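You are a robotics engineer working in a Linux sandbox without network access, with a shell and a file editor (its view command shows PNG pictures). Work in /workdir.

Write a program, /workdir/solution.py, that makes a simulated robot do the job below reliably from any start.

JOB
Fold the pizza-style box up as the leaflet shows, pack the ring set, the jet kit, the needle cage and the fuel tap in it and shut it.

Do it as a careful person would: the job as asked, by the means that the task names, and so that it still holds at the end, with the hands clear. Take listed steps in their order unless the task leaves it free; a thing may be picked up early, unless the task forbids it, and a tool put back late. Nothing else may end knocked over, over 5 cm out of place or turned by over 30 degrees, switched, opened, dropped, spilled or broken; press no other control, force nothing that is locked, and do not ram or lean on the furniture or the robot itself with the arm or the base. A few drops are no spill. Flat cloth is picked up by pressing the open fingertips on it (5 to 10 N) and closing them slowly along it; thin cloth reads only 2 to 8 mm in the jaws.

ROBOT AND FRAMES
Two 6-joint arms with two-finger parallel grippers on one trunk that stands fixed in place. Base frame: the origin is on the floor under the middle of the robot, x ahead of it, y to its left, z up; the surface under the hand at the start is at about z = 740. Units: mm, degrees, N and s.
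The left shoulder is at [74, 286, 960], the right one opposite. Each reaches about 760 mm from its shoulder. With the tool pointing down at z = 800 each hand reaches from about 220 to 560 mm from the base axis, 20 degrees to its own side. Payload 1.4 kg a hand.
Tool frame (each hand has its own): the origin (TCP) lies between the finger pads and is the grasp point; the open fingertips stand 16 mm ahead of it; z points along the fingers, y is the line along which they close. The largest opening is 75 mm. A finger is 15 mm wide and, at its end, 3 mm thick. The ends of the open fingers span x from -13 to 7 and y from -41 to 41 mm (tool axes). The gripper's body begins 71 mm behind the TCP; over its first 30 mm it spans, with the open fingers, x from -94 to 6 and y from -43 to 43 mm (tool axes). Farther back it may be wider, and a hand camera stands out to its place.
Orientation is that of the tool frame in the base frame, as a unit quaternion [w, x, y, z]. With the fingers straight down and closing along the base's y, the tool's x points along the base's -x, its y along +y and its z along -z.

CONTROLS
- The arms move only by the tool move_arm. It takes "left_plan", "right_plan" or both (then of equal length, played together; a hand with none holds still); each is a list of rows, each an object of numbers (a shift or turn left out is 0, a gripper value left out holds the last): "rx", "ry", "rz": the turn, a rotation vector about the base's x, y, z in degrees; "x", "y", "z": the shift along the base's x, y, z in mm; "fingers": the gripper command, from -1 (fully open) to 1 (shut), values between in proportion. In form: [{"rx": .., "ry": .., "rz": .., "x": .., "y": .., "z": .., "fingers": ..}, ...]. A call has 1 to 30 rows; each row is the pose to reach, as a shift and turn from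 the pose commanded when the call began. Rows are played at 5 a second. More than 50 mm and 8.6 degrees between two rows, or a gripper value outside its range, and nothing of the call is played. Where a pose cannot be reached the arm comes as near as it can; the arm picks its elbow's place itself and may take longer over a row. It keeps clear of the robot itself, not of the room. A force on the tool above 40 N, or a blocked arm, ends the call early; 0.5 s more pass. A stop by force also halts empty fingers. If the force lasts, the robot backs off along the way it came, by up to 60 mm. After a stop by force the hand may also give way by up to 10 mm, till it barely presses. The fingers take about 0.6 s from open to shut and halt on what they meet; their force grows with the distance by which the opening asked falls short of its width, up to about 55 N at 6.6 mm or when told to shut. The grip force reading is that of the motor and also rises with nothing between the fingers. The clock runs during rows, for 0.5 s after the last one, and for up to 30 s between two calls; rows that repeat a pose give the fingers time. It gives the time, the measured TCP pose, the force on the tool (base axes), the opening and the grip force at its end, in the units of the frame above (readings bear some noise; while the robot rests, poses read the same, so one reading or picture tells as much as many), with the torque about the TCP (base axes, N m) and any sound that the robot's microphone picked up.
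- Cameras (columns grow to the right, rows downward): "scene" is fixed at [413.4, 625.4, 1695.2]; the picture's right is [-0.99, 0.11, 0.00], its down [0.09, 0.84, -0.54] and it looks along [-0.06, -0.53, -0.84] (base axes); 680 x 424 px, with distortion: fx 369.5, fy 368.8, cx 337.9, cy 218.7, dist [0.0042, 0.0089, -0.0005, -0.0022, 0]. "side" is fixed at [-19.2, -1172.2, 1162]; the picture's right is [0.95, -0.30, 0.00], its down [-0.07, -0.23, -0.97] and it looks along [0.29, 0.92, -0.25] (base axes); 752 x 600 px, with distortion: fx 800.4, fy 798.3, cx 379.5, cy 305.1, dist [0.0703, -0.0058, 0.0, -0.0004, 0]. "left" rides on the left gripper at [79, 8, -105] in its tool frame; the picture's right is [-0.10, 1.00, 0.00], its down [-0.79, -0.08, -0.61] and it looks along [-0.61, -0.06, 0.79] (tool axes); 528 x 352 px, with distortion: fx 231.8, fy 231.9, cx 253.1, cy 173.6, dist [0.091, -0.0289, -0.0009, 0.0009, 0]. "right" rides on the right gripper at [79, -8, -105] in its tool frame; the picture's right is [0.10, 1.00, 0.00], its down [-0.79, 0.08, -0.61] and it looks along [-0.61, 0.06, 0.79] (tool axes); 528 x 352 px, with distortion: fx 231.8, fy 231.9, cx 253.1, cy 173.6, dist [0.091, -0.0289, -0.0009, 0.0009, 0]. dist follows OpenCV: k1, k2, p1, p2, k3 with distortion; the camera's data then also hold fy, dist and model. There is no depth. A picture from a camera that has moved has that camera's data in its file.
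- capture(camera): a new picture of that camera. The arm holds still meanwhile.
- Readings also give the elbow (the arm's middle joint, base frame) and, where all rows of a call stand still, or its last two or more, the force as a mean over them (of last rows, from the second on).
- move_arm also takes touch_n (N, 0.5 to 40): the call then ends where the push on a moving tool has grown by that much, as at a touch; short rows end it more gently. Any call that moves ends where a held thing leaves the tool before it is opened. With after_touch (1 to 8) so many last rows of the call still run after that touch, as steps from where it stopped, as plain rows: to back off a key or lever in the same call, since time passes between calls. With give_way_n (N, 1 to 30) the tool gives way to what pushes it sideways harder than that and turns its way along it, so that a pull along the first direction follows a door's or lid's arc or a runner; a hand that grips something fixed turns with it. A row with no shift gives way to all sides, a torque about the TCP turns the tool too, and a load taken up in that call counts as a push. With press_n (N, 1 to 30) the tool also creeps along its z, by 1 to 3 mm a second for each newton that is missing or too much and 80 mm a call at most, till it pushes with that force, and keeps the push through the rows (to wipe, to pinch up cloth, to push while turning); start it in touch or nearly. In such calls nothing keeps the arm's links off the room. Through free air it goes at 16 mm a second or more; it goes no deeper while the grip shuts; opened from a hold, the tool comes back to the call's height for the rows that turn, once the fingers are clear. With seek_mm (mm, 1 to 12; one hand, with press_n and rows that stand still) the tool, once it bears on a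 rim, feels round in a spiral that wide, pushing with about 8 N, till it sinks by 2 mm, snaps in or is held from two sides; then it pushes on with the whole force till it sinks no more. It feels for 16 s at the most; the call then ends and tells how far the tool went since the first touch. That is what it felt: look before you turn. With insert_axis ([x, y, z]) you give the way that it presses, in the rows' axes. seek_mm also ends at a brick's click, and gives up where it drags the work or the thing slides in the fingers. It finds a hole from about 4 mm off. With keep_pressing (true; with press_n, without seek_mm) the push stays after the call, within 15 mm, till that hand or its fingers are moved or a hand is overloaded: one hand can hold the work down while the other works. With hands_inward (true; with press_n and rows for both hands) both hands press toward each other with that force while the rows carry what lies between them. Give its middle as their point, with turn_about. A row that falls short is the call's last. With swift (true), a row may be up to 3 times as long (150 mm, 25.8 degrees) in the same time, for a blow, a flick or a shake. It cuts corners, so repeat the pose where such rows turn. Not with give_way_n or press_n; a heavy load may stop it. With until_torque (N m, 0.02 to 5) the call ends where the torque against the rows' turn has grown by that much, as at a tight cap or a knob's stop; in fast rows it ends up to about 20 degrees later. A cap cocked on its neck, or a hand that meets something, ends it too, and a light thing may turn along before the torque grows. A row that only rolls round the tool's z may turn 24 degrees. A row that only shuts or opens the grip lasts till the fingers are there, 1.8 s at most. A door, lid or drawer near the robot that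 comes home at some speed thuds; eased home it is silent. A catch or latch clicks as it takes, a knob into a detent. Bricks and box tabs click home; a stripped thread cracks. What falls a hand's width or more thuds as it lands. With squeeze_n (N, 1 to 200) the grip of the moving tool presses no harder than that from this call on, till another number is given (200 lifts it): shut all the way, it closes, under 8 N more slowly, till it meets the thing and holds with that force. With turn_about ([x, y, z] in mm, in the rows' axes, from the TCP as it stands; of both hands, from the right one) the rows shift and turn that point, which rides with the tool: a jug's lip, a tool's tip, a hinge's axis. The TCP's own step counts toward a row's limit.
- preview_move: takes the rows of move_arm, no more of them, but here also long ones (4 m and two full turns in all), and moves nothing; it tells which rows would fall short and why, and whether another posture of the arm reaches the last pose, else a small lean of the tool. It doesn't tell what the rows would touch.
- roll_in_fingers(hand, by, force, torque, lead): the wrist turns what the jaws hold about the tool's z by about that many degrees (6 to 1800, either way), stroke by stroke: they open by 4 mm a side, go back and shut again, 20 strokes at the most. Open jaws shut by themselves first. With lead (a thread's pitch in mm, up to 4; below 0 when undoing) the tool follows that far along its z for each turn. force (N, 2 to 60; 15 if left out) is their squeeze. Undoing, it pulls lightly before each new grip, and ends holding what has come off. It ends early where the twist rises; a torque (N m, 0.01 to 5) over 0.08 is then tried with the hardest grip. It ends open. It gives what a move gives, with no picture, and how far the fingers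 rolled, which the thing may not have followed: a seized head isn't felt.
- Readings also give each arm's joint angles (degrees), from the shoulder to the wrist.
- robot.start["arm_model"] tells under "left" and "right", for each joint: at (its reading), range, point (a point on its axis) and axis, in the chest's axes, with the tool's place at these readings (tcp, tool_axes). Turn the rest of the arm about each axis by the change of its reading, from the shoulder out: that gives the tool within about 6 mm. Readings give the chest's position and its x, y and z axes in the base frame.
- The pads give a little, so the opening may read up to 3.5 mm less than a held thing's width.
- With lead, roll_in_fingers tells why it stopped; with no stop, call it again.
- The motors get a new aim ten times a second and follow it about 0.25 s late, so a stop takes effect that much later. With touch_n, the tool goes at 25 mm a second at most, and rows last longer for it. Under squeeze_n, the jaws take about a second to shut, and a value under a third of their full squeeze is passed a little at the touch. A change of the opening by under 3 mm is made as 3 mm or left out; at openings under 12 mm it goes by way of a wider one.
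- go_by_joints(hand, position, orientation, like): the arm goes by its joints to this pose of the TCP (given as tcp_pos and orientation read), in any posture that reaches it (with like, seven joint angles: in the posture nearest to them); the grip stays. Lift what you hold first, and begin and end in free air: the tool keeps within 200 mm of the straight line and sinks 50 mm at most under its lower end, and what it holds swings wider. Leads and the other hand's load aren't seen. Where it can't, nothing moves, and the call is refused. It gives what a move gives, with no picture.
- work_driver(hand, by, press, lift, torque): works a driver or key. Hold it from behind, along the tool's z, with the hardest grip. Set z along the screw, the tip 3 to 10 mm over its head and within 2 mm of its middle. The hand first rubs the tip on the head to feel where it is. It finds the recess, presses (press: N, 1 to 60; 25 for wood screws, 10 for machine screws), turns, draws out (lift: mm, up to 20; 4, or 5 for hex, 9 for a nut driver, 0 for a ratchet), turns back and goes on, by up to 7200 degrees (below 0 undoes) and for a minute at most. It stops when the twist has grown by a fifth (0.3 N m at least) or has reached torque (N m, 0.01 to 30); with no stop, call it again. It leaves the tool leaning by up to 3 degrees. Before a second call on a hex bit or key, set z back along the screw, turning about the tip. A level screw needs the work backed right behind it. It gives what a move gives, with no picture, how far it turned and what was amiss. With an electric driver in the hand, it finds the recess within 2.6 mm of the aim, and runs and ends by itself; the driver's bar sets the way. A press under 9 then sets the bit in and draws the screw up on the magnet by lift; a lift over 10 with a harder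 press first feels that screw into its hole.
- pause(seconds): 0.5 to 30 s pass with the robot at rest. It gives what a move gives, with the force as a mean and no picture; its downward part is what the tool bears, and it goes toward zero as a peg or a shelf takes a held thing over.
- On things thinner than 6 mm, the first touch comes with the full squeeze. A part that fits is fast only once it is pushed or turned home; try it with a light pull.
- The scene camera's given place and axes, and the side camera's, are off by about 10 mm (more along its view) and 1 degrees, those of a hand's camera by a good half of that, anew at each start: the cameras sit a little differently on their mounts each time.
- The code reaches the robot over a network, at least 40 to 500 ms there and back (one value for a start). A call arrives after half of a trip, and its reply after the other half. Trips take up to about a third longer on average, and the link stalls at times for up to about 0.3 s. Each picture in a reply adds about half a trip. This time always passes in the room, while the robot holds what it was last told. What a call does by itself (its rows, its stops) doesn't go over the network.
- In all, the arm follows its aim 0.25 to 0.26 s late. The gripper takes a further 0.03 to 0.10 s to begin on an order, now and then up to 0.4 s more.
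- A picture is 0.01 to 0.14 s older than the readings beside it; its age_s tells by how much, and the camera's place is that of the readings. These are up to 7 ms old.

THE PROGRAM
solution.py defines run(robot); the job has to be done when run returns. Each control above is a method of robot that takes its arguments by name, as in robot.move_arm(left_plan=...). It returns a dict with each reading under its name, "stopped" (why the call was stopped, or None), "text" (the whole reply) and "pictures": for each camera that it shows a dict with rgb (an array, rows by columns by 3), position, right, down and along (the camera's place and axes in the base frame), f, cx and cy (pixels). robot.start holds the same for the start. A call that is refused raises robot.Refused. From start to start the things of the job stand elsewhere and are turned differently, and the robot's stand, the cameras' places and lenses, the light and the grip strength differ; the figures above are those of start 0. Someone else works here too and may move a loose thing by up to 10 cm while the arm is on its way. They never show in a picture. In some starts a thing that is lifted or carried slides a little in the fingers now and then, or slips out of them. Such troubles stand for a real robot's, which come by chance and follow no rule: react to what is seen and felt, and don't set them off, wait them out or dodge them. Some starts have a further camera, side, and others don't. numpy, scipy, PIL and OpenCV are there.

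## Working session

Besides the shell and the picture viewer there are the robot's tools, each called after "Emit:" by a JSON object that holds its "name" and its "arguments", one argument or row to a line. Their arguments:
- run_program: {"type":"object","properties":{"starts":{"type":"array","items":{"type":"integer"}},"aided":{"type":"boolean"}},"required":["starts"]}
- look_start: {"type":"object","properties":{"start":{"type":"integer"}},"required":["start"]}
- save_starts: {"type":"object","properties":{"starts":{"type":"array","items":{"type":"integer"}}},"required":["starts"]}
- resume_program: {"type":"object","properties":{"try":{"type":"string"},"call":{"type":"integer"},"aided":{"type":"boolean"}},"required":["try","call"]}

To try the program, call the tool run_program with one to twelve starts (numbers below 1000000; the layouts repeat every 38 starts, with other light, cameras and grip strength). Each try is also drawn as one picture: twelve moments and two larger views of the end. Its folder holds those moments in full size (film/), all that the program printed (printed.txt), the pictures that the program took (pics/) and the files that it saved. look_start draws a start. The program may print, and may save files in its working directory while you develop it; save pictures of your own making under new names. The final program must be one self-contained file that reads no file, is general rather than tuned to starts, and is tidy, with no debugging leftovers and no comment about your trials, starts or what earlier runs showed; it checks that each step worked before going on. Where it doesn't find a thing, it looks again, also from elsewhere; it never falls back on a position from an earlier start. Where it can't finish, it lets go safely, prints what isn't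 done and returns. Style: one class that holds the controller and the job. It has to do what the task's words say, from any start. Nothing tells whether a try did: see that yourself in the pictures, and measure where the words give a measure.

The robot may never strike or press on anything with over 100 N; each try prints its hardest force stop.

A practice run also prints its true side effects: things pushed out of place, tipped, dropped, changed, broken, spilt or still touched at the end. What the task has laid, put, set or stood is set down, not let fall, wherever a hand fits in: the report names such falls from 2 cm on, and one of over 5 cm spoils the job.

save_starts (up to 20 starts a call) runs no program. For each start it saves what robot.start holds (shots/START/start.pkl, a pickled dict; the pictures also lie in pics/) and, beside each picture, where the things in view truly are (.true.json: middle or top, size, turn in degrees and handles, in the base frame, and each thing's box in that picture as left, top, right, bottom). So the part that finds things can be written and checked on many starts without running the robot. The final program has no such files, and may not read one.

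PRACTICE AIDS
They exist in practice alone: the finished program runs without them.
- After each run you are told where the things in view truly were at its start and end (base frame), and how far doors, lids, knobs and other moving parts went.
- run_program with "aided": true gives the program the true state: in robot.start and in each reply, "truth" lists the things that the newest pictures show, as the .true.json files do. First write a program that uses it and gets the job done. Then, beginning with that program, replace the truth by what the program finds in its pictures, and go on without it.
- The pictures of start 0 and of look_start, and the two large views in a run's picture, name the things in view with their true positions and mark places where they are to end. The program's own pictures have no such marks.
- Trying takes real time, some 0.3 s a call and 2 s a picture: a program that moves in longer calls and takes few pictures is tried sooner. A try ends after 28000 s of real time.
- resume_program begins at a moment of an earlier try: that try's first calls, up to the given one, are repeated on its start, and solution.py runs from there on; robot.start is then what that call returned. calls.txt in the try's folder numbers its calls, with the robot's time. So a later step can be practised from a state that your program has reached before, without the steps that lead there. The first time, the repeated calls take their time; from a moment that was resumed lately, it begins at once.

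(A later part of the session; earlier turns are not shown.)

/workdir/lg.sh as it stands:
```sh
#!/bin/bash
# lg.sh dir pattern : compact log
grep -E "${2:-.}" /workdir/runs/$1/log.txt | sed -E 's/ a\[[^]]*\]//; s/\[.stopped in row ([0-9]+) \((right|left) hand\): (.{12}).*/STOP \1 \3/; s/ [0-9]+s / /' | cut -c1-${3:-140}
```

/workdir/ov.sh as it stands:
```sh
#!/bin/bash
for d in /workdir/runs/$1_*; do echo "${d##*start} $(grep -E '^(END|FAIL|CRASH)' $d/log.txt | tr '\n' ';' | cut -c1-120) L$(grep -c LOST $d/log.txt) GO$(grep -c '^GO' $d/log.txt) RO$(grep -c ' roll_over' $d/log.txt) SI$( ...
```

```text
truly, parts that move: pizza-style box left side turns from 90 (shut) to 0 (open) degrees: 0 at the start, 0 to 137.3 on the way, 89.6 at the end; pizza-style box left back ear turns from 90 (shut) to 0 (open) degrees: 0 at the start, -5.5 to 165.8 on the way, 89.5 at the end; pizza-style box back wall turns from 90 (shut) to 0 (open) degrees: -0 at the start, -1.2 to 90.5 on the way, 87.5 at the end; pizza-style box left front ear turns from 90 (shut) to 0 (open) degrees: -0 at the start, -5.5 to 141.8 on the way, 89.6 at the end; pizza-style box inner wall turns from 90 (shut) to 0 (open) degrees: 0 at the start, -0.1 to 123.7 on the way, 89.6 at the end; pizza-style box wall top turns from 90 (shut) to 0 (open) degrees: -0 at the start, -0.1 to 93.4 on the way, 89.6 at the end; pizza-style box left lid wing turns from 90 (shut) to 0 (open) degrees: 0 at the start, 0 to 165.5 on the way, 87.9 at the end; pizza-style box front wall turns from 90 (shut) to 0 (open) degrees: -0 at the start, -0.2 to 90.7 on the way, 89.4 at the end

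start 70: the program ran to its end; ended at 1367 s after 775 calls; force stops 0; side effects: none; picture: runs/079_start70/film.png
truly, at the start (base frame, mm): pizza-style box middle [439.0, 99.0, 741.0], turned -1.0 degrees; ring set middle [398.0, -167.0, 749.0], turned 32.0 degrees; pizza-style box inside top [439.0, 101.0, 743.0], turned -1.0 degrees; jet kit middle [302.0, -185.0, 750.0], turned 103.0 degrees; needle cage middle [348.0, -308.0, 750.0], turned -58.0 degrees; fuel tap middle [545.0, -175.0, 750.0], turned 80.0 degrees; pizza-style box left side middle [327.0, 100.0, 741.0], turned to 0.0 degrees (shut 90.0, open 0.0); pizza-style box left front ear middle [326.0, -17.0, 741.0], turned to -0.0 degrees (shut 90.0, open 0.0); pizza-style box inner wall middle [437.0, -72.0, 741.0], turned to 0.0 degrees (shut 90.0, open 0.0); pizza-style box left back ear middle [329.0, 216.0, 741.0], turned to 0.0 degrees (shut 90.0, open 0.0); pizza-style box front wall middle [437.0, -17.0, 741.0], turned to -0.0 degrees (shut 90.0, open 0.0); pizza-style box wall top middle [437.0, -45.0, 741.0], turned to -0.0 degrees (shut 90.0, open 0.0); pizza-style box back wall middle [440.0, 215.0, 741.0], turned to -0.0 degrees (shut 90.0, open 0.0); pizza-style box right front ear middle [548.0, -20.0, 741.0], turned to -0.0 degrees (shut 90.0, open 0.0); pizza-style box left lid wing middle [340.0, 331.0, 741.0], turned to 0.0 degrees (shut 90.0, open 0.0); pizza-style box right side middle [550.0, 98.0, 741.0], turned to 0.0 degrees (shut 90.0, open 0.0)
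truly, at the end (base frame, mm): pizza-style box middle [374.0, -58.0, 742.0], turned 10.0 degrees; ring set middle [449.0, -373.0, 749.0], turned -10.0 degrees; pizza-style box inside top [374.0, -56.0, 743.0], turned 10.0 degrees; jet kit middle [377.0, -389.0, 750.0], turned -16.0 degrees; needle cage middle [313.0, -443.0, 750.0], turned -30.0 degrees; fuel tap middle [438.0, -446.0, 750.0], turned -20.0 degrees; pizza-style box lid flap middle [315.0, 270.0, 742.0], turned to 0.2 degrees (shut 90.0, open 0.0); pizza-style box lid middle [334.0, 166.0, 741.0], turned to 0.0 degrees (shut 90.0, open 0.0); pizza-style box left front ear middle [334.0, -155.0, 765.0], turned to 89.6 degrees (shut 90.0, open 0.0); pizza-style box wall top middle [390.0, -145.0, 790.0], turned to 91.4 degrees (shut 90.0, open 0.0); pizza-style box right lid wing middle [433.0, 187.0, 742.0], turned to 0.4 degrees (shut 90.0, open 0.0); pizza-style box left lid wing middle [234.0, 151.0, 742.0], turned to 0.1 degrees (shut 90.0, open 0.0); pizza-style box front wall middle [390.0, -149.0, 766.0], turned to 89.4 degrees (shut 90.0, open 0.0); pizza-style box inner wall middle [389.0, -141.0, 766.0], turned to 87.7 degrees (shut 90.0, open 0.0); pizza-style box right front ear middle [446.0, -135.0, 766.0], turned to 89.6 degrees (shut 90.0, open 0.0); pizza-style box left side middle [290.0, -73.0, 766.0], turned to 91.5 degrees (shut 90.0, open 0.0)
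truly, parts that move: pizza-style box left side turns from 90 (shut) to 0 (open) degrees: 0 at the start, 0 to 137.7 on the way, 91.5 at the end; pizza-style box left front ear turns from 90 (shut) to 0 (open) degrees: -0 at the start, -6.2 to 143 on the way, 89.6 at the end; pizza-style box inner wall turns from 90 (shut) to 0 (open) degrees: 0 at the start, -0.1 to 123.4 on the way, 87.7 at the end; pizza-style box left back ear turns from 90 (shut) to 0 (open) degrees: 0 at the start, -6.1 to 0.1 on the way, -0.1 at the end; pizza-style box front wall turns from 90 (shut) to 0 (open) degrees: -0 at the start, -0.2 to 90.7 on the way, 89.4 at the end; pizza-style box wall top turns from 90 (shut) to 0 (open) degrees: -0 at the start, -0.1 to 94.2 on the way, 91.4 at the end; pizza-style box back wall turns from 90 (shut) to 0 (open) degrees: -0 at the start, -2.1 to 0.4 on the way, -0 at the end; pizza-style box right front ear turns from 90 (shut) to 0 (open) degrees: -0 at the start, -2.1 to 142.2 on the way, 89.6 at the end

start 71: the program ran to its end; ended at 863 s after 411 calls; force stops 2, the hardest at 40 N; side effects: none; picture: runs/079_start71/film.png
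truly, at the start (base frame, mm): pizza-style box middle [430.0, 81.0, 741.0], turned 29.0 degrees; ring set middle [313.0, -223.0, 749.0], turned 175.0 degrees; pizza-style box inside top [429.0, 82.0, 743.0], turned 29.0 degrees; jet kit middle [303.0, -118.0, 750.0], turned -169.0 degrees; needle cage middle [373.0, -310.0, 750.0], turned -8.0 degrees; fuel tap middle [405.0, -142.0, 750.0], turned 0.0 degrees; pizza-style box left back ear middle [277.0, 127.0, 741.0], turned to 0.0 degrees (shut 90.0, open 0.0); pizza-style box left side middle [333.0, 26.0, 741.0], turned to 0.0 degrees (shut 90.0, open 0.0); pizza-style box back wall middle [373.0, 182.0, 741.0], turned to -0.0 degrees (shut 90.0, open 0.0); pizza-style box left front ear middle [391.0, -76.0, 741.0], turned to -0.0 degrees (shut 90.0, open 0.0); pizza-style box left lid wing middle [229.0, 232.0, 741.0], turned to 0.0 degrees (shut 90.0, open 0.0); pizza-style box lid middle [319.0, 279.0, 741.0], turned to 0.0 degrees (shut 90.0, open 0.0); pizza-style box front wall middle [487.0, -21.0, 741.0], turned to -0.0 degrees (shut 90.0, open 0.0); pizza-style box inner wall middle [514.0, -69.0, 741.0], turned to 0.0 degrees (shut 90.0, open 0.0); pizza-style box wall top middle [500.0, -45.0, 741.0], turned to -0.0 degrees (shut 90.0, open 0.0); pizza-style box right back ear middle [470.0, 236.0, 741.0], turned to 0.0 degrees (shut 90.0, open 0.0)
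truly, at the end (base frame, mm): pizza-style box middle [376.0, 14.0, 741.0], turned -7.0 degrees; ring set middle [352.0, 58.0, 752.0], turned -96.0 degrees; pizza-style box inside top [376.0, 16.0, 743.0], turned -7.0 degrees; jet kit middle [419.0, 44.0, 753.0], turned -98.0 degrees; needle cage middle [411.0, -24.0, 753.0], turned 83.0 degrees; fuel tap middle [338.0, -13.0, 753.0], turned 83.0 degrees; pizza-style box left back ear middle [328.0, 109.0, 766.0], turned to 89.5 degrees (shut 90.0, open 0.0); pizza-style box back wall middle [387.0, 106.0, 766.0], turned to 87.3 degrees (shut 90.0, open 0.0); pizza-style box wall top middle [365.0, -74.0, 791.0], turned to 89.1 degrees (shut 90.0, open 0.0); pizza-style box front wall middle [365.0, -77.0, 766.0], turned to 89.4 degrees (shut 90.0, open 0.0); pizza-style box left front ear middle [308.0, -67.0, 766.0], turned to 89.6 degrees (shut 90.0, open 0.0); pizza-style box inner wall middle [366.0, -70.0, 766.0], turned to 90.0 degrees (shut 90.0, open 0.0); pizza-style box lid flap middle [366.0, -66.0, 773.0], turned to 87.7 degrees (shut 90.0, open 0.0); pizza-style box right back ear middle [445.0, 95.0, 766.0], turned to 89.4 degrees (shut 90.0, open 0.0); pizza-style box left lid wing middle [294.0, 27.0, 773.0], turned to 87.8 degrees (shut 90.0, open 0.0); pizza-style box left side middle [290.0, 24.0, 766.0], turned to 89.6 degrees (shut 90.0, open 0.0)
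truly, parts that move: pizza-style box left back ear turns from 90 (shut) to 0 (open) degrees: 0 at the start, -3.9 to 165.2 on the way, 89.5 at the end; pizza-style box left side turns from 90 (shut) to 0 (open) degrees: 0 at the start, 0 to 136.7 on the way, 89.6 at the end; pizza-style box back wall turns from 90 (shut) to 0 (open) degrees: -0 at the start, -1 to 90.5 on the way, 87.3 at the end; pizza-style box left front ear turns from 90 (shut) to 0 (open) degrees: -0 at the start, -3.9 to 142.9 on the way, 89.6 at the end; pizza-style box left lid wing turns from 90 (shut) to 0 (open) degrees: 0 at the start, 0 to 161.9 on the way, 87.8 at the end; pizza-style box lid turns from 90 (shut) to 0 (open) degrees: 0 at the start, -1.2 to 92.9 on the way, 91.8 at the end; pizza-style box front wall turns from 90 (shut) to 0 (open) degrees: -0 at the start, -0.2 to 91.9 on the way, 89.4 at the end; pizza-style box inner wall turns from 90 (shut) to 0 (open) degrees: 0 at the start, -0.1 to 127.2 on the way, 90 at the end

start 72: the program ran to its end; ended at 860 s after 415 calls; force stops 1, the hardest at 40 N; side effects: none; picture: runs/079_start72/film.png
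truly, at the start (base frame, mm): pizza-style box middle [460.0, 61.0, 741.0], turned 33.0 degrees; ring set middle [275.0, -185.0, 749.0], turned 163.0 degrees; pizza-style box inside top [459.0, 63.0, 743.0], turned 33.0 degrees; jet kit middle [561.0, -240.0, 750.0], turned 62.0 degrees; needle cage middle [406.0, -170.0, 750.0], turned -88.0 degrees; fuel tap middle [413.0, -259.0, 750.0], turned 109.0 degrees; pizza-style box left back ear middle [304.0, 97.0, 741.0], turned to 0.0 degrees (shut 90.0, open 0.0); pizza-style box left side middle [368.0, 0.0, 741.0], turned to 0.0 degrees (shut 90.0, open 0.0); pizza-style box left lid wing middle [249.0, 198.0, 741.0], turned to 0.0 degrees (shut 90.0, open 0.0); pizza-style box back wall middle [396.0, 158.0, 741.0], turned to -0.0 degrees (shut 90.0, open 0.0); pizza-style box left front ear middle [432.0, -98.0, 741.0], turned to -0.0 degrees (shut 90.0, open 0.0); pizza-style box lid middle [335.0, 251.0, 741.0], turned to 0.0 degrees (shut 90.0, open 0.0); pizza-style box front wall middle [524.0, -36.0, 741.0], turned to -0.0 degrees (shut 90.0, open 0.0); pizza-style box right back ear middle [489.0, 219.0, 741.0], turned to 0.0 degrees (shut 90.0, open 0.0); pizza-style box wall top middle [540.0, -59.0, 741.0], turned to -0.0 degrees (shut 90.0, open 0.0); pizza-style box right side middle [553.0, 122.0, 741.0], turned to 0.0 degrees (shut 90.0, open 0.0)
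truly, at the end (base frame, mm): pizza-style box middle [388.0, 21.0, 741.0], turned -6.0 degrees; ring set middle [363.0, 62.0, 752.0], turned 175.0 degrees; pizza-style box inside top [388.0, 22.0, 743.0], turned -6.0 degrees; jet kit middle [429.0, 46.0, 753.0], turned 83.0 degrees; needle cage middle [424.0, -17.0, 753.0], turned -96.0 degrees; fuel tap middle [351.0, -10.0, 753.0], turned -94.0 degrees; pizza-style box left back ear middle [338.0, 115.0, 766.0], turned to 89.4 degrees (shut 90.0, open 0.0); pizza-style box back wall middle [397.0, 113.0, 766.0], turned to 87.4 degrees (shut 90.0, open 0.0); pizza-style box wall top middle [379.0, -67.0, 791.0], turned to 90.0 degrees (shut 90.0, open 0.0); pizza-style box front wall middle [378.0, -71.0, 766.0], turned to 89.4 degrees (shut 90.0, open 0.0); pizza-style box left front ear middle [322.0, -61.0, 766.0], turned to 89.6 degrees (shut 90.0, open 0.0); pizza-style box right back ear middle [456.0, 103.0, 766.0], turned to 89.4 degrees (shut 90.0, open 0.0); pizza-style box inner wall middle [379.0, -64.0, 766.0], turned to 89.2 degrees (shut 90.0, open 0.0); pizza-style box lid flap middle [380.0, -59.0, 773.0], turned to 87.6 degrees (shut 90.0, open 0.0); pizza-style box right front ear middle [436.0, -73.0, 766.0], turned to 89.6 degrees (shut 90.0, open 0.0); pizza-style box left lid wing middle [306.0, 33.0, 773.0], turned to 87.8 degrees (shut 90.0, open 0.0)
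truly, parts that move: pizza-style box left back ear turns from 90 (shut) to 0 (open) degrees: 0 at the start, -2.5 to 165.2 on the way, 89.4 at the end; pizza-style box left side turns from 90 (shut) to 0 (open) degrees: 0 at the start, 0 to 136 on the way, 89.2 at the end; pizza-style box left lid wing turns from 90 (shut) to 0 (open) degrees: 0 at the start, 0 to 166.6 on the way, 87.8 at the end; pizza-style box back wall turns from 90 (shut) to 0 (open) degrees: -0 at the start, -1.5 to 90.6 on the way, 87.4 at the end; pizza-style box left front ear turns from 90 (shut) to 0 (open) degrees: -0 at the start, -2.5 to 142.1 on the way, 89.6 at the end; pizza-style box lid turns from 90 (shut) to 0 (open) degrees: 0 at the start, -1.1 to 93.7 on the way, 91.9 at the end; pizza-style box front wall turns from 90 (shut) to 0 (open) degrees: -0 at the start, -0.2 to 91.8 on the way, 89.4 at the end; pizza-style box right back ear turns from 90 (shut) to 0 (open) degrees: 0 at the start, -10 to 157.1 on the way, 89.4 at the end

start 73: the program ran to its end; ended at 919 s after 442 calls; force stops 2, the hardest at 40 N; side effects: none; picture: runs/079_start73/film.png
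truly, at the start (base frame, mm): pizza-style box middle [356.0, 168.0, 741.0], turned 4.0 degrees; ring set middle [359.0, -121.0, 749.0], turned -162.0 degrees; pizza-style box inside top [356.0, 169.0, 743.0], turned 4.0 degrees; jet kit middle [325.0, -262.0, 750.0], turned -63.0 degrees; needle cage middle [466.0, -78.0, 750.0], turned 52.0 degrees; fuel tap middle [249.0, -165.0, 750.0], turned 92.0 degrees; pizza-style box left front ear middle [254.0, 43.0, 741.0], turned to -0.0 degrees (shut 90.0, open 0.0); pizza-style box left side middle [245.0, 160.0, 741.0], turned to 0.0 degrees (shut 90.0, open 0.0); pizza-style box front wall middle [364.0, 52.0, 741.0], turned to -0.0 degrees (shut 90.0, open 0.0); pizza-style box wall top middle [366.0, 24.0, 741.0], turned to -0.0 degrees (shut 90.0, open 0.0); pizza-style box inner wall middle [368.0, -3.0, 741.0], turned to 0.0 degrees (shut 90.0, open 0.0); pizza-style box right front ear middle [475.0, 59.0, 741.0], turned to -0.0 degrees (shut 90.0, open 0.0); pizza-style box left back ear middle [237.0, 275.0, 741.0], turned to 0.0 degrees (shut 90.0, open 0.0); pizza-style box right side middle [467.0, 176.0, 741.0], turned to 0.0 degrees (shut 90.0, open 0.0); pizza-style box back wall middle [348.0, 284.0, 741.0], turned to -0.0 degrees (shut 90.0, open 0.0); pizza-style box right back ear middle [458.0, 291.0, 741.0], turned to 0.0 degrees (shut 90.0, open 0.0)
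truly, at the end (base frame, mm): pizza-style box middle [375.0, 15.0, 741.0], turned -7.0 degrees; ring set middle [350.0, 60.0, 752.0], turned -98.0 degrees; pizza-style box inside top [375.0, 17.0, 743.0], turned -7.0 degrees; jet kit middle [417.0, 47.0, 753.0], turned 81.0 degrees; needle cage middle [408.0, -21.0, 753.0], turned 83.0 degrees; fuel tap middle [338.0, -10.0, 753.0], turned -98.0 degrees; pizza-style box left back ear middle [327.0, 110.0, 766.0], turned to 89.4 degrees (shut 90.0, open 0.0); pizza-style box back wall middle [386.0, 107.0, 766.0], turned to 87.4 degrees (shut 90.0, open 0.0); pizza-style box wall top middle [364.0, -73.0, 791.0], turned to 90.3 degrees (shut 90.0, open 0.0); pizza-style box right back ear middle [444.0, 96.0, 766.0], turned to 89.4 degrees (shut 90.0, open 0.0); pizza-style box front wall middle [363.0, -76.0, 766.0], turned to 89.4 degrees (shut 90.0, open 0.0); pizza-style box left front ear middle [307.0, -66.0, 766.0], turned to 89.6 degrees (shut 90.0, open 0.0); pizza-style box inner wall middle [364.0, -69.0, 766.0], turned to 88.8 degrees (shut 90.0, open 0.0); pizza-style box lid flap middle [365.0, -65.0, 772.0], turned to 87.4 degrees (shut 90.0, open 0.0); pizza-style box right front ear middle [421.0, -80.0, 766.0], turned to 89.6 degrees (shut 90.0, open 0.0); leaflet middle [654.0, 244.0, 873.0], turned -92.0 degrees
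truly, parts that move: pizza-style box left front ear turns from 90 (shut) to 0 (open) degrees: -0 at the start, -7.4 to 142.2 on the way, 89.6 at the end; pizza-style box left side turns from 90 (shut) to 0 (open) degrees: 0 at the start, 0 to 138.3 on the way, 89.2 at the end; pizza-style box front wall turns from 90 (shut) to 0 (open) degrees: -0 at the start, -0.2 to 91.6 on the way, 89.4 at the end; pizza-style box wall top turns from 90 (shut) to 0 (open) degrees: -0 at the start, -0.2 to 92.3 on the way, 90.3 at the end; pizza-style box inner wall turns from 90 (shut) to 0 (open) degrees: 0 at the start, -0.3 to 124.1 on the way, 88.8 at the end; pizza-style box right front ear turns from 90 (shut) to 0 (open) degrees: -0 at the start, -4.2 to 142.7 on the way, 89.6 at the end; pizza-style box left back ear turns from 90 (shut) to 0 (open) degrees: 0 at the start, -7.4 to 165.3 on the way, 89.4 at the end; pizza-style box right side turns from 90 (shut) to 0 (open) degrees: 0 at the start, 0 to 135.9 on the way, 89.5 at the end

start 74: the program ran to its end; ended at 952 s after 455 calls; force stops 2, the hardest at 40 N; side effects: none; picture: runs/079_start74/film.png
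truly, at the start (base frame, mm): pizza-style box middle [416.0, 170.0, 741.0], turned -25.0 degrees; ring set middle [491.0, -210.0, 749.0], turned -138.0 degrees; pizza-style box inside top [417.0, 171.0, 743.0], turned -25.0 degrees; jet kit middle [544.0, -69.0, 750.0], turned -16.0 degrees; needle cage middle [309.0, -179.0, 750.0], turned -165.0 degrees; fuel tap middle [599.0, -275.0, 750.0], turned 119.0 degrees; pizza-style box left front ear middle [266.0, 110.0, 741.0], turned to -0.0 degrees (shut 90.0, open 0.0); pizza-style box wall top middle [355.0, 39.0, 741.0], turned to -0.0 degrees (shut 90.0, open 0.0); pizza-style box inner wall middle [344.0, 14.0, 741.0], turned to 0.0 degrees (shut 90.0, open 0.0); pizza-style box front wall middle [367.0, 64.0, 741.0], turned to -0.0 degrees (shut 90.0, open 0.0); pizza-style box left side middle [316.0, 217.0, 741.0], turned to 0.0 degrees (shut 90.0, open 0.0); pizza-style box right front ear middle [467.0, 16.0, 741.0], turned to -0.0 degrees (shut 90.0, open 0.0); pizza-style box right side middle [517.0, 123.0, 741.0], turned to 0.0 degrees (shut 90.0, open 0.0); pizza-style box left back ear middle [365.0, 322.0, 741.0], turned to 0.0 degrees (shut 90.0, open 0.0); pizza-style box back wall middle [465.0, 275.0, 741.0], turned to -0.0 degrees (shut 90.0, open 0.0); pizza-style box right back ear middle [566.0, 228.0, 741.0], turned to 0.0 degrees (shut 90.0, open 0.0)
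truly, at the end (base frame, mm): pizza-style box middle [389.0, -3.0, 741.0], turned -12.0 degrees; ring set middle [370.0, 47.0, 752.0], turned -101.0 degrees; pizza-style box inside top [389.0, -1.0, 743.0], turned -12.0 degrees; jet kit middle [437.0, 25.0, 753.0], turned 77.0 degrees; needle cage middle [419.0, -45.0, 753.0], turned -102.0 degrees; fuel tap middle [351.0, -20.0, 753.0], turned 78.0 degrees; pizza-style box left lid wing middle [327.0, 105.0, 866.0], turned to 86.2 degrees (shut 90.0, open 0.0); pizza-style box lid middle [412.0, 107.0, 865.0], turned to 46.5 degrees (shut 90.0, open 0.0); pizza-style box lid flap middle [406.0, 77.0, 956.0], turned to 69.9 degrees (shut 90.0, open 0.0); pizza-style box left back ear middle [349.0, 97.0, 766.0], turned to 88.6 degrees (shut 90.0, open 0.0); pizza-style box wall top middle [371.0, -89.0, 791.0], turned to 89.3 degrees (shut 90.0, open 0.0); pizza-style box back wall middle [411.0, 102.0, 761.0], turned to 50.6 degrees (shut 90.0, open 0.0); pizza-style box front wall middle [370.0, -93.0, 766.0], turned to 89.4 degrees (shut 90.0, open 0.0); pizza-style box left front ear middle [314.0, -77.0, 766.0], turned to 89.6 degrees (shut 90.0, open 0.0); pizza-style box inner wall middle [372.0, -86.0, 766.0], turned to 89.9 degrees (shut 90.0, open 0.0); pizza-style box right lid wing middle [487.0, 71.0, 866.0], turned to 94.1 degrees (shut 90.0, open 0.0)
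truly, parts that move: pizza-style box left front ear turns from 90 (shut) to 0 (open) degrees: -0 at the start, -4.3 to 142.4 on the way, 89.6 at the end; pizza-style box wall top turns from 90 (shut) to 0 (open) degrees: -0 at the start, -0 to 91.2 on the way, 89.3 at the end; pizza-style box inner wall turns from 90 (shut) to 0 (open) degrees: 0 at the start, 0 to 124.2 on the way, 89.9 at the end; pizza-style box front wall turns from 90 (shut) to 0 (open) degrees: -0 at the start, -0.2 to 94.4 on the way, 89.4 at the end; pizza-style box left side turns from 90 (shut) to 0 (open) degrees: 0 at the start, 0 to 136.8 on the way, 89.1 at the end; pizza-style box right front ear turns from 90 (shut) to 0 (open) degrees: -0 at the start, -0.8 to 142.4 on the way, 89.6 at the end; pizza-style box right side turns from 90 (shut) to 0 (open) degrees: 0 at the start, 0 to 133 on the way, 89.1 at the end; pizza-style box left back ear turns from 90 (shut) to 0 (open) degrees: 0 at the start, -4.3 to 165.2 on the way, 88.6 at the end

start 75: the program ran to its end; ended at 947 s after 394 calls; force stops 1, the hardest at 40 N; side effects: none; picture: runs/079_start75/film.png
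truly, at the start (base frame, mm): pizza-style box middle [446.0, 150.0, 741.0], turned 25.0 degrees; ring set middle [378.0, -273.0, 749.0], turned 109.0 degrees; pizza-style box inside top [446.0, 151.0, 743.0], turned 25.0 degrees; jet kit middle [490.0, -278.0, 750.0], turned -127.0 degrees; needle cage middle [504.0, -154.0, 750.0], turned 136.0 degrees; fuel tap middle [626.0, -174.0, 750.0], turned 44.0 degrees; pizza-style box left side middle [346.0, 102.0, 741.0], turned to 0.0 degrees (shut 90.0, open 0.0); pizza-style box left front ear middle [397.0, -4.0, 741.0], turned to -0.0 degrees (shut 90.0, open 0.0); pizza-style box left back ear middle [296.0, 207.0, 741.0], turned to 0.0 degrees (shut 90.0, open 0.0); pizza-style box front wall middle [496.0, 45.0, 741.0], turned to -0.0 degrees (shut 90.0, open 0.0); pizza-style box wall top middle [508.0, 20.0, 741.0], turned to -0.0 degrees (shut 90.0, open 0.0); pizza-style box inner wall middle [520.0, -5.0, 741.0], turned to 0.0 degrees (shut 90.0, open 0.0); pizza-style box back wall middle [396.0, 255.0, 741.0], turned to -0.0 degrees (shut 90.0, open 0.0); pizza-style box left lid wing middle [256.0, 314.0, 741.0], turned to 0.0 degrees (shut 90.0, open 0.0); pizza-style box right side middle [547.0, 198.0, 741.0], turned to 0.0 degrees (shut 90.0, open 0.0); pizza-style box right front ear middle [597.0, 92.0, 741.0], turned to -0.0 degrees (shut 90.0, open 0.0)
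truly, at the end (base frame, mm): pizza-style box middle [396.0, 29.0, 741.0], turned -5.0 degrees; ring set middle [373.0, 76.0, 752.0], turned 173.0 degrees; pizza-style box inside top [396.0, 30.0, 743.0], turned -5.0 degrees; jet kit middle [435.0, 58.0, 753.0], turned -95.0 degrees; needle cage middle [430.0, -12.0, 753.0], turned -96.0 degrees; fuel tap middle [361.0, 0.0, 753.0], turned 84.0 degrees; pizza-style box left back ear middle [346.0, 122.0, 766.0], turned to 89.5 degrees (shut 90.0, open 0.0); pizza-style box back wall middle [405.0, 121.0, 766.0], turned to 87.4 degrees (shut 90.0, open 0.0); pizza-style box wall top middle [388.0, -60.0, 791.0], turned to 89.3 degrees (shut 90.0, open 0.0); pizza-style box front wall middle [387.0, -63.0, 766.0], turned to 89.4 degrees (shut 90.0, open 0.0); pizza-style box left front ear middle [331.0, -54.0, 766.0], turned to 89.6 degrees (shut 90.0, open 0.0); pizza-style box inner wall middle [388.0, -56.0, 766.0], turned to 89.8 degrees (shut 90.0, open 0.0); pizza-style box lid flap middle [388.0, -51.0, 772.0], turned to 87.6 degrees (shut 90.0, open 0.0); pizza-style box right front ear middle [445.0, -65.0, 766.0], turned to 89.6 degrees (shut 90.0, open 0.0); pizza-style box right back ear middle [463.0, 111.0, 766.0], turned to 89.4 degrees (shut 90.0, open 0.0); pizza-style box left lid wing middle [314.0, 40.0, 772.0], turned to 87.9 degrees (shut 90.0, open 0.0)
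truly, parts that move: pizza-style box left side turns from 90 (shut) to 0 (open) degrees: 0 at the start, 0 to 133.5 on the way, 89.2 at the end; pizza-style box left front ear turns from 90 (shut) to 0 (open) degrees: -0 at the start, -1 to 143 on the way, 89.6 at the end; pizza-style box left back ear turns from 90 (shut) to 0 (open) degrees: 0 at the start, -1.1 to 164.3 on the way, 89.5 at the end; pizza-style box front wall turns from 90 (shut) to 0 (open) degrees: -0 at the start, -0.5 to 90.7 on the way, 89.4 at the end; pizza-style box wall top turns from 90 (shut) to 0 (open) degrees: -0 at the start, -0.1 to 91.9 on the way, 89.3 at the end; pizza-style box inner wall turns from 90 (shut) to 0 (open) degrees: 0 at the start, -0.2 to 121.5 on the way, 89.8 at the end; pizza-style box back wall turns from 90 (shut) to 0 (open) degrees: -0 at the start, -0.9 to 90.6 on the way, 87.4 at the end; pizza-style box left lid wing turns from 90 (shut) to 0 (open) degrees: 0 at the start, 0 to 161.6 on the way, 87.9 at the end

start 92: the program ran to its end; ended at 994 s after 454 calls; force stops 0; side effects: none; picture: runs/079_start92/film.png
truly, at the start (base frame, mm): pizza-style box middle [309.0, 118.0, 741.0], turned 40.0 degrees; ring set middle [272.0, -141.0, 749.0], turned 168.0 degrees; pizza-style box inside top [308.0, 119.0, 743.0], turned 40.0 degrees; jet kit middle [284.0, -355.0, 750.0], turned 127.0 degrees; needle cage middle [275.0, -236.0, 750.0], turned 4.0 degrees; fuel tap middle [474.0, -296.0, 750.0], turned -39.0 degrees; pizza-style box left side middle [223.0, 47.0, 741.0], turned to 0.0 degrees (shut 90.0, open 0.0); pizza-style box left front ear middle [298.0, -43.0, 741.0], turned to -0.0 degrees (shut 90.0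, open 0.0); pizza-style box front wall middle [383.0, 28.0, 741.0], turned to -0.0 degrees (shut 90.0, open 0.0); pizza-style box wall top middle [401.0, 7.0, 741.0], turned to -0.0 degrees (shut 90.0, open 0.0); pizza-style box inner wall middle [418.0, -14.0, 741.0], turned to -0.0 degrees (shut 90.0, open 0.0); pizza-style box left back ear middle [150.0, 136.0, 741.0], turned to 0.0 degrees (shut 90.0, open 0.0); pizza-style box back wall middle [235.0, 207.0, 741.0], turned to -0.0 degrees (shut 90.0, open 0.0); pizza-style box right side middle [394.0, 189.0, 741.0], turned to -0.0 degrees (shut 90.0, open 0.0); pizza-style box right front ear middle [469.0, 98.0, 741.0], turned to -0.0 degrees (shut 90.0, open 0.0); pizza-style box right back ear middle [321.0, 278.0, 741.0], turned to 0.0 degrees (shut 90.0, open 0.0)
truly, at the end (base frame, mm): pizza-style box middle [360.0, 20.0, 741.0], turned -3.0 degrees; ring set middle [332.0, 64.0, 752.0], turned 176.0 degrees; pizza-style box inside top [360.0, 21.0, 743.0], turned -3.0 degrees; jet kit middle [398.0, 47.0, 753.0], turned -94.0 degrees; needle cage middle [394.0, -16.0, 753.0], turned 86.0 degrees; fuel tap middle [324.0, -8.0, 753.0], turned 87.0 degrees; pizza-style box left back ear middle [305.0, 111.0, 766.0], turned to 89.8 degrees (shut 90.0, open 0.0); pizza-style box back wall middle [365.0, 112.0, 766.0], turned to 87.4 degrees (shut 90.0, open 0.0); pizza-style box wall top middle [356.0, -69.0, 791.0], turned to 89.5 degrees (shut 90.0, open 0.0); leaflet middle [610.0, 239.0, 873.0], turned -85.0 degrees; pizza-style box right back ear middle [423.0, 105.0, 766.0], turned to 89.8 degrees (shut 90.0, open 0.0); pizza-style box front wall middle [356.0, -72.0, 766.0], turned to 89.4 degrees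 (shut 90.0, open 0.0); pizza-style box left front ear middle [299.0, -66.0, 766.0], turned to 89.6 degrees (shut 90.0, open 0.0); pizza-style box inner wall middle [356.0, -65.0, 766.0], turned to 89.7 degrees (shut 90.0, open 0.0); pizza-style box lid flap middle [357.0, -61.0, 770.0], turned to 87.1 degrees (shut 90.0, open 0.0); pizza-style box right front ear middle [414.0, -71.0, 766.0], turned to 89.6 degrees (shut 90.0, open 0.0)
truly, parts that move: pizza-style box left side turns from 90 (shut) to 0 (open) degrees: 0 at the start, 0 to 138.3 on the way, 89.5 at the end; pizza-style box left front ear turns from 90 (shut) to 0 (open) degrees: -0 at the start, -7.5 to 142.4 on the way, 89.6 at the end; pizza-style box front wall turns from 90 (shut) to 0 (open) degrees: -0 at the start, -0.2 to 91.2 on the way, 89.4 at the end; pizza-style box wall top turns from 90 (shut) to 0 (open) degrees: -0 at the start, -0 to 92.7 on the way, 89.5 at the end; pizza-style box inner wall turns from 90 (shut) to 0 (open) degrees: -0 at the start, -0.5 to 123.4 on the way, 89.7 at the end; pizza-style box left back ear turns from 90 (shut) to 0 (open) degrees: 0 at the start, -7.5 to 166.2 on the way, 89.8 at the end; pizza-style box back wall turns from 90 (shut) to 0 (open) degrees: -0 at the start, -1.1 to 90.6 on the way, 87.4 at the end; pizza-style box right side turns from 90 (shut) to 0 (open) degrees: -0 at the start, -0 to 139.5 on the way, 89.4 at the end

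start 85: the program ran to its end; ended at 722 s after 322 calls; force stops 2, the hardest at 40 N; side effects: none; picture: runs/079_start85/film.png
truly, at the start (base frame, mm): pizza-style box middle [423.0, 249.0, 741.0], turned -7.0 degrees; ring set middle [669.0, -12.0, 749.0], turned -102.0 degrees; pizza-style box inside top [424.0, 251.0, 743.0], turned -7.0 degrees; jet kit middle [315.0, 2.0, 750.0], turned 118.0 degrees; needle cage middle [575.0, -56.0, 750.0], turned -133.0 degrees; fuel tap middle [427.0, -9.0, 750.0], turned -110.0 degrees; pizza-style box left side middle [313.0, 263.0, 741.0], turned to 0.0 degrees (shut 90.0, open 0.0); pizza-style box left front ear middle [299.0, 147.0, 741.0], turned to -0.0 degrees (shut 90.0, open 0.0); pizza-style box front wall middle [409.0, 134.0, 741.0], turned to -0.0 degrees (shut 90.0, open 0.0); pizza-style box left back ear middle [327.0, 378.0, 741.0], turned to 0.0 degrees (shut 90.0, open 0.0); pizza-style box wall top middle [406.0, 106.0, 741.0], turned to -0.0 degrees (shut 90.0, open 0.0); pizza-style box back wall middle [438.0, 365.0, 741.0], turned to -0.0 degrees (shut 90.0, open 0.0); pizza-style box inner wall middle [402.0, 79.0, 741.0], turned to 0.0 degrees (shut 90.0, open 0.0); pizza-style box right side middle [534.0, 236.0, 741.0], turned to 0.0 degrees (shut 90.0, open 0.0); pizza-style box right front ear middle [519.0, 119.0, 741.0], turned to -0.0 degrees (shut 90.0, open 0.0); pizza-style box right back ear middle [548.0, 351.0, 741.0], turned to 0.0 degrees (shut 90.0, open 0.0)
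truly, at the end (base frame, mm): pizza-style box middle [361.0, 16.0, 741.0], turned -6.0 degrees; ring set middle [669.0, -12.0, 749.0], turned -102.0 degrees; pizza-style box inside top [362.0, 17.0, 743.0], turned -6.0 degrees; jet kit middle [644.0, -305.0, 750.0], turned 0.0 degrees; needle cage middle [583.0, -275.0, 750.0], turned -177.0 degrees; fuel tap middle [594.0, -202.0, 750.0], turned -169.0 degrees; pizza-style box lid flap middle [389.0, 283.0, 890.0], turned to 65.9 degrees (shut 90.0, open 0.0); pizza-style box left lid wing middle [299.0, 217.0, 836.0], turned to 87.8 degrees (shut 90.0, open 0.0); pizza-style box lid middle [382.0, 218.0, 819.0], turned to 4.0 degrees (shut 90.0, open 0.0); pizza-style box right lid wing middle [464.0, 201.0, 836.0], turned to 85.8 degrees (shut 90.0, open 0.0); pizza-style box left back ear middle [311.0, 109.0, 766.0], turned to 90.5 degrees (shut 90.0, open 0.0); pizza-style box back wall middle [373.0, 128.0, 755.0], turned to 32.3 degrees (shut 90.0, open 0.0); pizza-style box wall top middle [352.0, -72.0, 791.0], turned to 89.7 degrees (shut 90.0, open 0.0); pizza-style box front wall middle [352.0, -76.0, 766.0], turned to 89.4 degrees (shut 90.0, open 0.0); pizza-style box left front ear middle [295.0, -66.0, 766.0], turned to 89.6 degrees (shut 90.0, open 0.0); pizza-style box inner wall middle [353.0, -69.0, 766.0], turned to 89.5 degrees (shut 90.0, open 0.0)
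truly, parts that move: pizza-style box left side turns from 90 (shut) to 0 (open) degrees: 0 at the start, 0 to 138.3 on the way, 89.2 at the end; pizza-style box left front ear turns from 90 (shut) to 0 (open) degrees: -0 at the start, -7.3 to 142.5 on the way, 89.6 at the end; pizza-style box front wall turns from 90 (shut) to 0 (open) degrees: -0 at the start, -0.2 to 92.7 on the way, 89.4 at the end; pizza-style box left back ear turns from 90 (shut) to 0 (open) degrees: 0 at the start, -7.2 to 165.4 on the way, 90.5 at the end; pizza-style box wall top turns from 90 (shut) to 0 (open) degrees: -0 at the start, -0.1 to 91.5 on the way, 89.7 at the end; pizza-style box back wall turns from 90 (shut) to 0 (open) degrees: -0 at the start, -0.9 to 90.5 on the way, 32.3 at the end; pizza-style box inner wall turns from 90 (shut) to 0 (open) degrees: 0 at the start, 0 to 123.9 on the way, 89.5 at the end; pizza-style box right side turns from 90 (shut) to 0 (open) degrees: 0 at the start, 0 to 134.4 on the way, 89.3 at the end

start 89: the program ran to its end; ended at 106 s after 72 calls; force stops 0; side effects: none; picture: runs/079_start89/film.png
truly, at the start (base frame, mm): pizza-style box middle [330.0, 135.0, 741.0], turned 14.0 degrees; ring set middle [429.0, -180.0, 749.0], turned -146.0 degrees; pizza-style box inside top [330.0, 137.0, 743.0], turned 14.0 degrees; jet kit middle [225.0, -418.0, 750.0], turned -115.0 degrees; needle cage middle [349.0, -238.0, 750.0], turned 16.0 degrees; fuel tap middle [335.0, -348.0, 750.0], turned 36.0 degrees; pizza-style box left front ear middle [250.0, -5.0, 741.0], turned to -0.0 degrees (shut 90.0, open 0.0); pizza-style box left side middle [222.0, 109.0, 741.0], turned to 0.0 degrees (shut 90.0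, open 0.0); pizza-style box front wall middle [357.0, 22.0, 741.0], turned to -0.0 degrees (shut 90.0, open 0.0); pizza-style box wall top middle [364.0, -5.0, 741.0], turned to -0.0 degrees (shut 90.0, open 0.0); pizza-style box inner wall middle [370.0, -32.0, 741.0], turned to 0.0 degrees (shut 90.0, open 0.0); pizza-style box left back ear middle [195.0, 222.0, 741.0], turned to 0.0 degrees (shut 90.0, open 0.0); pizza-style box right front ear middle [465.0, 47.0, 741.0], turned to -0.0 degrees (shut 90.0, open 0.0); pizza-style box right side middle [438.0, 161.0, 741.0], turned to 0.0 degrees (shut 90.0, open 0.0); pizza-style box back wall middle [303.0, 248.0, 741.0], turned to -0.0 degrees (shut 90.0, open 0.0); pizza-style box right back ear middle [411.0, 274.0, 741.0], turned to 0.0 degrees (shut 90.0, open 0.0)
truly, at the end (base frame, mm): pizza-style box middle [330.0, 135.0, 741.0], turned 14.0 degrees; ring set middle [382.0, -498.0, 749.0], turned 150.0 degrees; pizza-style box inside top [330.0, 137.0, 743.0], turned 14.0 degrees; jet kit middle [225.0, -418.0, 750.0], turned -115.0 degrees; needle cage middle [321.0, -421.0, 750.0], turned -23.0 degrees; fuel tap middle [294.0, -494.0, 750.0], turned -39.0 degrees; pizza-style box lid middle [277.0, 356.0, 741.0], turned to 0.0 degrees (shut 90.0, open 0.0); pizza-style box right lid wing middle [374.0, 383.0, 741.0], turned to 0.0 degrees (shut 90.0, open 0.0); pizza-style box lid flap middle [252.0, 460.0, 741.0], turned to 0.0 degrees (shut 90.0, open 0.0); pizza-style box left lid wing middle [178.0, 336.0, 741.0], turned to 0.0 degrees (shut 90.0, open 0.0); pizza-style box back wall middle [303.0, 248.0, 741.0], turned to -0.0 degrees (shut 90.0, open 0.0); pizza-style box right back ear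 middle [411.0, 274.0, 741.0], turned to 0.0 degrees (shut 90.0, open 0.0); pizza-style box left back ear middle [195.0, 222.0, 741.0], turned to 0.0 degrees (shut 90.0, open 0.0); pizza-style box right side middle [438.0, 161.0, 741.0], turned to 0.0 degrees (shut 90.0, open 0.0); pizza-style box left side middle [222.0, 109.0, 741.0], turned to 0.0 degrees (shut 90.0, open 0.0); pizza-style box front wall middle [357.0, 22.0, 741.0], turned to -0.0 degrees (shut 90.0, open 0.0)
truly, parts that move: pizza-style box left front ear turns from 90 (shut) to 0 (open) degrees: -0 at the start, -0 to -0 on the way, -0 at the end; pizza-style box left side turns from 90 (shut) to 0 (open) degrees: 0 at the start, 0 to 0 on the way, 0 at the end; pizza-style box front wall turns from 90 (shut) to 0 (open) degrees: -0 at the start, -0 to -0 on the way, -0 at the end; pizza-style box wall top turns from 90 (shut) to 0 (open) degrees: -0 at the start, -0 to -0 on the way, -0 at the end; pizza-style box inner wall turns from 90 (shut) to 0 (open) degrees: 0 at the start, 0 to 0 on the way, 0 at the end; pizza-style box left back ear turns from 90 (shut) to 0 (open) degrees: 0 at the start, 0 to 0 on the way, 0 at the end; pizza-style box right front ear turns from 90 (shut) to 0 (open) degrees: -0 at the start, -0 to -0 on the way, -0 at the end; pizza-style box right side turns from 90 (shut) to 0 (open) degrees: 0 at the start, 0 to 0 on the way, 0 at the end
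```

```bash
cd /workdir; ./ov.sh 079; echo; ./lg.sh 079_start70 "." 150 | awk '/ seat_front/{p=1} p' | head -32
```

```text
66 END ok; L0 GO19 RO11 SI14 SH2 WT=90 BW=87 LID=92 FL=87 
67 END ok; L0 GO21 RO15 SI14 SH2 WT=89 BW=87 LID=92 FL=88 
69 END ok; L0 GO21 RO11 SI20 SH2 WT=90 BW=88 LID=93 FL=87 
70 FAIL fold_front lock the front wall;FAIL fold_front lock the front wall;END FAIL fold_front; L0 GO10 RO79 SI8 SH0 WT=91 
71 END ok; L0 GO19 RO11 SI16 SH3 WT=89 BW=87 LID=92 FL=88 
72 END ok; L0 GO22 RO15 SI16 SH2 WT=90 BW=87 LID=92 FL=88 
73 END ok; L0 GO23 RO15 SI24 SH2 WT=90 BW=87 LID=92 FL=87 
74 FAIL shut shut the lid;FAIL shut shut the lid;END FAIL shut; L1 GO22 RO15 SI16 SH7 WT=89 BW=51 LID=46 FL=70 
75 END ok; L0 GO22 RO13 SI16 SH2 WT=89 BW=87 LID=92 FL=88 
85 FAIL pack_parts reach the ring set;FAIL pack_parts reach the ring set;END FAIL pack_parts; L0 GO19 RO13 SI6 SH1 WT=90 BW=32 LID=4 FL=66 
89 FAIL clear_way find the jet kit;FAIL clear_way find the jet kit;END FAIL clear_way; L0 GO0 RO0 SI18 SH0 
92 FAIL turn_back_ears reach the left back ear;END ok; L0 GO20 RO13 SI16 SH2 WT=90 BW=87 LID=93 FL=87 

172 seat_front r:[-50 -83 60] e[4 4 15] F[-6 -2 7] w17/14 D4 | RS=86 WT=28 IW=120
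173 seat_front r:[-57 -84 43] e[1 -1 0] F[2 0 1] w16/5 D0 | RS=87 WT=43 IW=123 STOP 4 the held thi
174 bear r:[-57 -84 42] e[-3 3 8] F[-3 1 14] w16/5 D35 |
175 bear r:[-56 -84 42] e[-3 3 8] F[-8 1 18] w16/4 D42 |
176 bear r:[-57 -85 44] e[0 1 0] F[1 -1 2] w14/0 D0 | WT=50 IW=121 STOP 3 the held thi
177 bear r:[-57 -86 43] e[-4 2 8] F[-1 1 16] w14/0 D38 |
178 bear r:[-57 -85 42] e[-4 2 7] F[4 3 19] w14/1 D45 |
179 bear r:[-57 -86 40] e[-3 1 6] F[-5 1 26] w14/2 D61 | WT=58 IW=113
180 let_go l:[-78 63 56] e[0 0 1] F[1 -3 1] w2/32 D1 | WT=62 IW=110
182 let_go l:[-74 55 101] e[4 -8 6] F[-1 0 -3] w33/0 D6 | 376 -51 10 LS=89 RS=89 WT=82 IW=99
183 bear r:[-61 -88 33] e[-7 -1 -1] F[-5 1 30] w14/0 D72 | WT=90 IW=91
184 bear r:[-61 -87 33] e[-8 0 -2] F[-4 1 31] w11/1 D74 |
185 bear r:[-61 -87 33] e[-7 0 -2] F[-2 1 31] w10/30 D75 |
186 bear r:[-61 -88 32] e[-7 -1 -2] F[0 3 31] w11/2 D74 | t1 WT=92 IW=88
187 bear r:[-60 -87 32] e[-6 0 -2] F[-6 1 31] w10/30 D72 |
188 bear r:[-61 -89 32] e[-7 -2 -2] F[4 3 32] w11/1 D77 | t1 BW=-2
189 bear r:[-61 -88 32] e[-7 -1 -3] F[-2 1 32] w10/30 D77 | BW=-0
190 bear r:[-60 -88 32] e[-7 -1 -3] F[-7 1 33] w12/0 D77 | t1 WT=94 IW=86 BW=-2
191 bear r:[-61 -88 32] e[-7 -1 -3] F[5 3 32] w10/32 D79 | t1
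192 bear r:[-60 -88 32] e[-7 -1 -3] F[-3 1 33] w12/0 D77 | t1
193 bear r:[-60 -88 32] e[-7 -1 -3] F[-9 -1 33] w10/30 D77 | t1
194 bear r:[-60 -89 32] e[-7 -2 -3] F[-3 1 33] w12/0 D77 | t2
195 seat_front r:[-50 -88 36] e[4 -1 1] F[2 0 -3] w30/0 D13 | 378 -47 12 WT=92 BW=0
196 <genexpr> r:[-54 -85 38] e[1 -1 -2] F[7 2 -2] w68/0 D6 |
197 <genexpr> r:[-54 -82 112] e[1 3 2] F[0 -2 -3] w68/0 D12 |
198 look r 0.78 d [-6. -2. -5.] boxerr [6. 2. -0.] WT~72(92) IW~112(87) |
choose reach the front wall with both hands 18 36.2 [1 0 48] left side
199 travel r:[-152 -338 192] e[3 -7 2] F[4 -3 2] w68/0 D7 |
200 travel l:[-90 57 91] e[-1 -1 0] F[4 -5 -1] w33/0 D6 |
201 look l 0.75 d [-6. -14. -4.] boxerr [9. 16. -0.] RS~94(90) WT~70(92) IW~114(87) |
202 take_wall l:[-84 59 56] e[3 1 -1] F[-2 6 2] w33/0 D9 |
204 hold_wall l:[-73 58 54] e[9 0 -2] F[-4 4 8] w2/33 D41 | 391 -48 12 LS=92
```

```bash
cd /workdir; ./lg.sh 079_start89 "." 150 | grep -v "set_down\|carry\|look" | tail -52 | cut -c1-130
```

```text
24 move_part r:[-72 -364 20] e[0 1 0] F[0 -1 3] w75/0 D8 |
sight needle cage 1.0211604505855925 [337.4 -414.8 157. ] 0
choose ring set 30 16.6 (0, 10, 0) 54 75 [-100. -624. 19.]
32 travel r:[22 -325 75] e[2 6 -2] F[0 -1 2] w75/0 D10 |
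sight ring set 1.016652255078089 [439.8 -171. 34. ] 0
34 move_part r:[19 -330 47] e[0 1 -2] F[1 0 3] w75/0 D10 |
35 move_part r:[20 -330 19] e[0 1 -1] F[0 1 3] w75/0 D10 |
sight ring set 1.0058949001007877 [400.9 -491.2 63. ] 0
choose jet kit 32 12.0 -10 12 114 57 90 0
43 travel r:[-136 -459 146] e[0 3 1] F[5 -3 1] w75/0 D5 |
sight jet kit 0 None 0
choose jet kit 42 12.0 -6 47 60 76 90 0
45 travel r:[21 -492 144] e[0 1 -1] F[-10 4 -1] w75/0 D3 |
sight jet kit 0 None 0
choose jet kit 27 9.3 7 51 56 57 90 0
47 travel r:[135 -414 135] e[0 3 -1] F[-10 3 -1] w75/0 D9 |
sight jet kit 0 None 0
choose jet kit 42 10.7 20 35 81 58 90 0
49 travel r:[32 -307 142] e[-4 2 -1] F[10 1 0] w75/0 D8 |
sight jet kit 0 None 0
choose jet kit 33 12.0 31 18 105 59 90 0
51 travel r:[-98 -264 146] e[-4 1 1] F[7 1 0] w75/0 D4 |
sight jet kit 0 None 0
choose jet kit 37 10.7 42 41 70 62 90 0
53 travel r:[11 -143 144] e[-2 3 1] F[-10 -5 -2] w75/0 D6 |
sight jet kit 0 None 0
FAIL clear_way find the jet kit
55 travel l:[-62 91 260] e[-1 0 0] F[4 -2 2] w75/0 D6 |
56 travel r:[-171 -362 258] e[0 -1 -1] F[3 0 2] w75/0 D7 |
choose jet kit 32 12.0 -11 12 114 58 90 0
59 travel r:[-138 -461 143] e[-2 0 -2] F[0 1 3] w75/0 D5 |
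sight jet kit 0 None 0
choose jet kit 42 12.0 -6 48 60 76 90 0
61 travel r:[18 -492 144] e[-3 1 -1] F[-11 4 -2] w75/0 D5 |
sight jet kit 0 None 0
choose jet kit 28 9.3 6 51 56 57 90 0
63 travel r:[134 -415 135] e[-1 3 -1] F[-13 3 -1] w75/0 D9 |
sight jet kit 0 None 0
choose jet kit 42 10.7 19 35 81 58 90 0
65 travel r:[32 -310 139] e[-3 1 -4] F[8 1 0] w75/0 D11 |
sight jet kit 0 None 0
choose jet kit 33 12.0 30 19 105 59 90 0
67 travel r:[-96 -263 146] e[-2 2 1] F[7 1 0] w75/0 D6 |
sight jet kit 0 None 0
choose jet kit 37 10.7 41 41 70 62 90 0
69 travel r:[12 -146 142] e[0 1 -1] F[-10 -5 -2] w75/0 D4 |
sight jet kit 0 None 0
FAIL clear_way find the jet kit
END FAIL clear_way
71 travel l:[34 256 192] e[-3 -2 2] F[5 1 3] w75/0 D5 |
72 travel r:[-172 -512 189] e[-1 2 -1] F[3 -2 1] w75/0 D4 |
MARK retire call 72 17:48:31 [330. 135. 14.]
```

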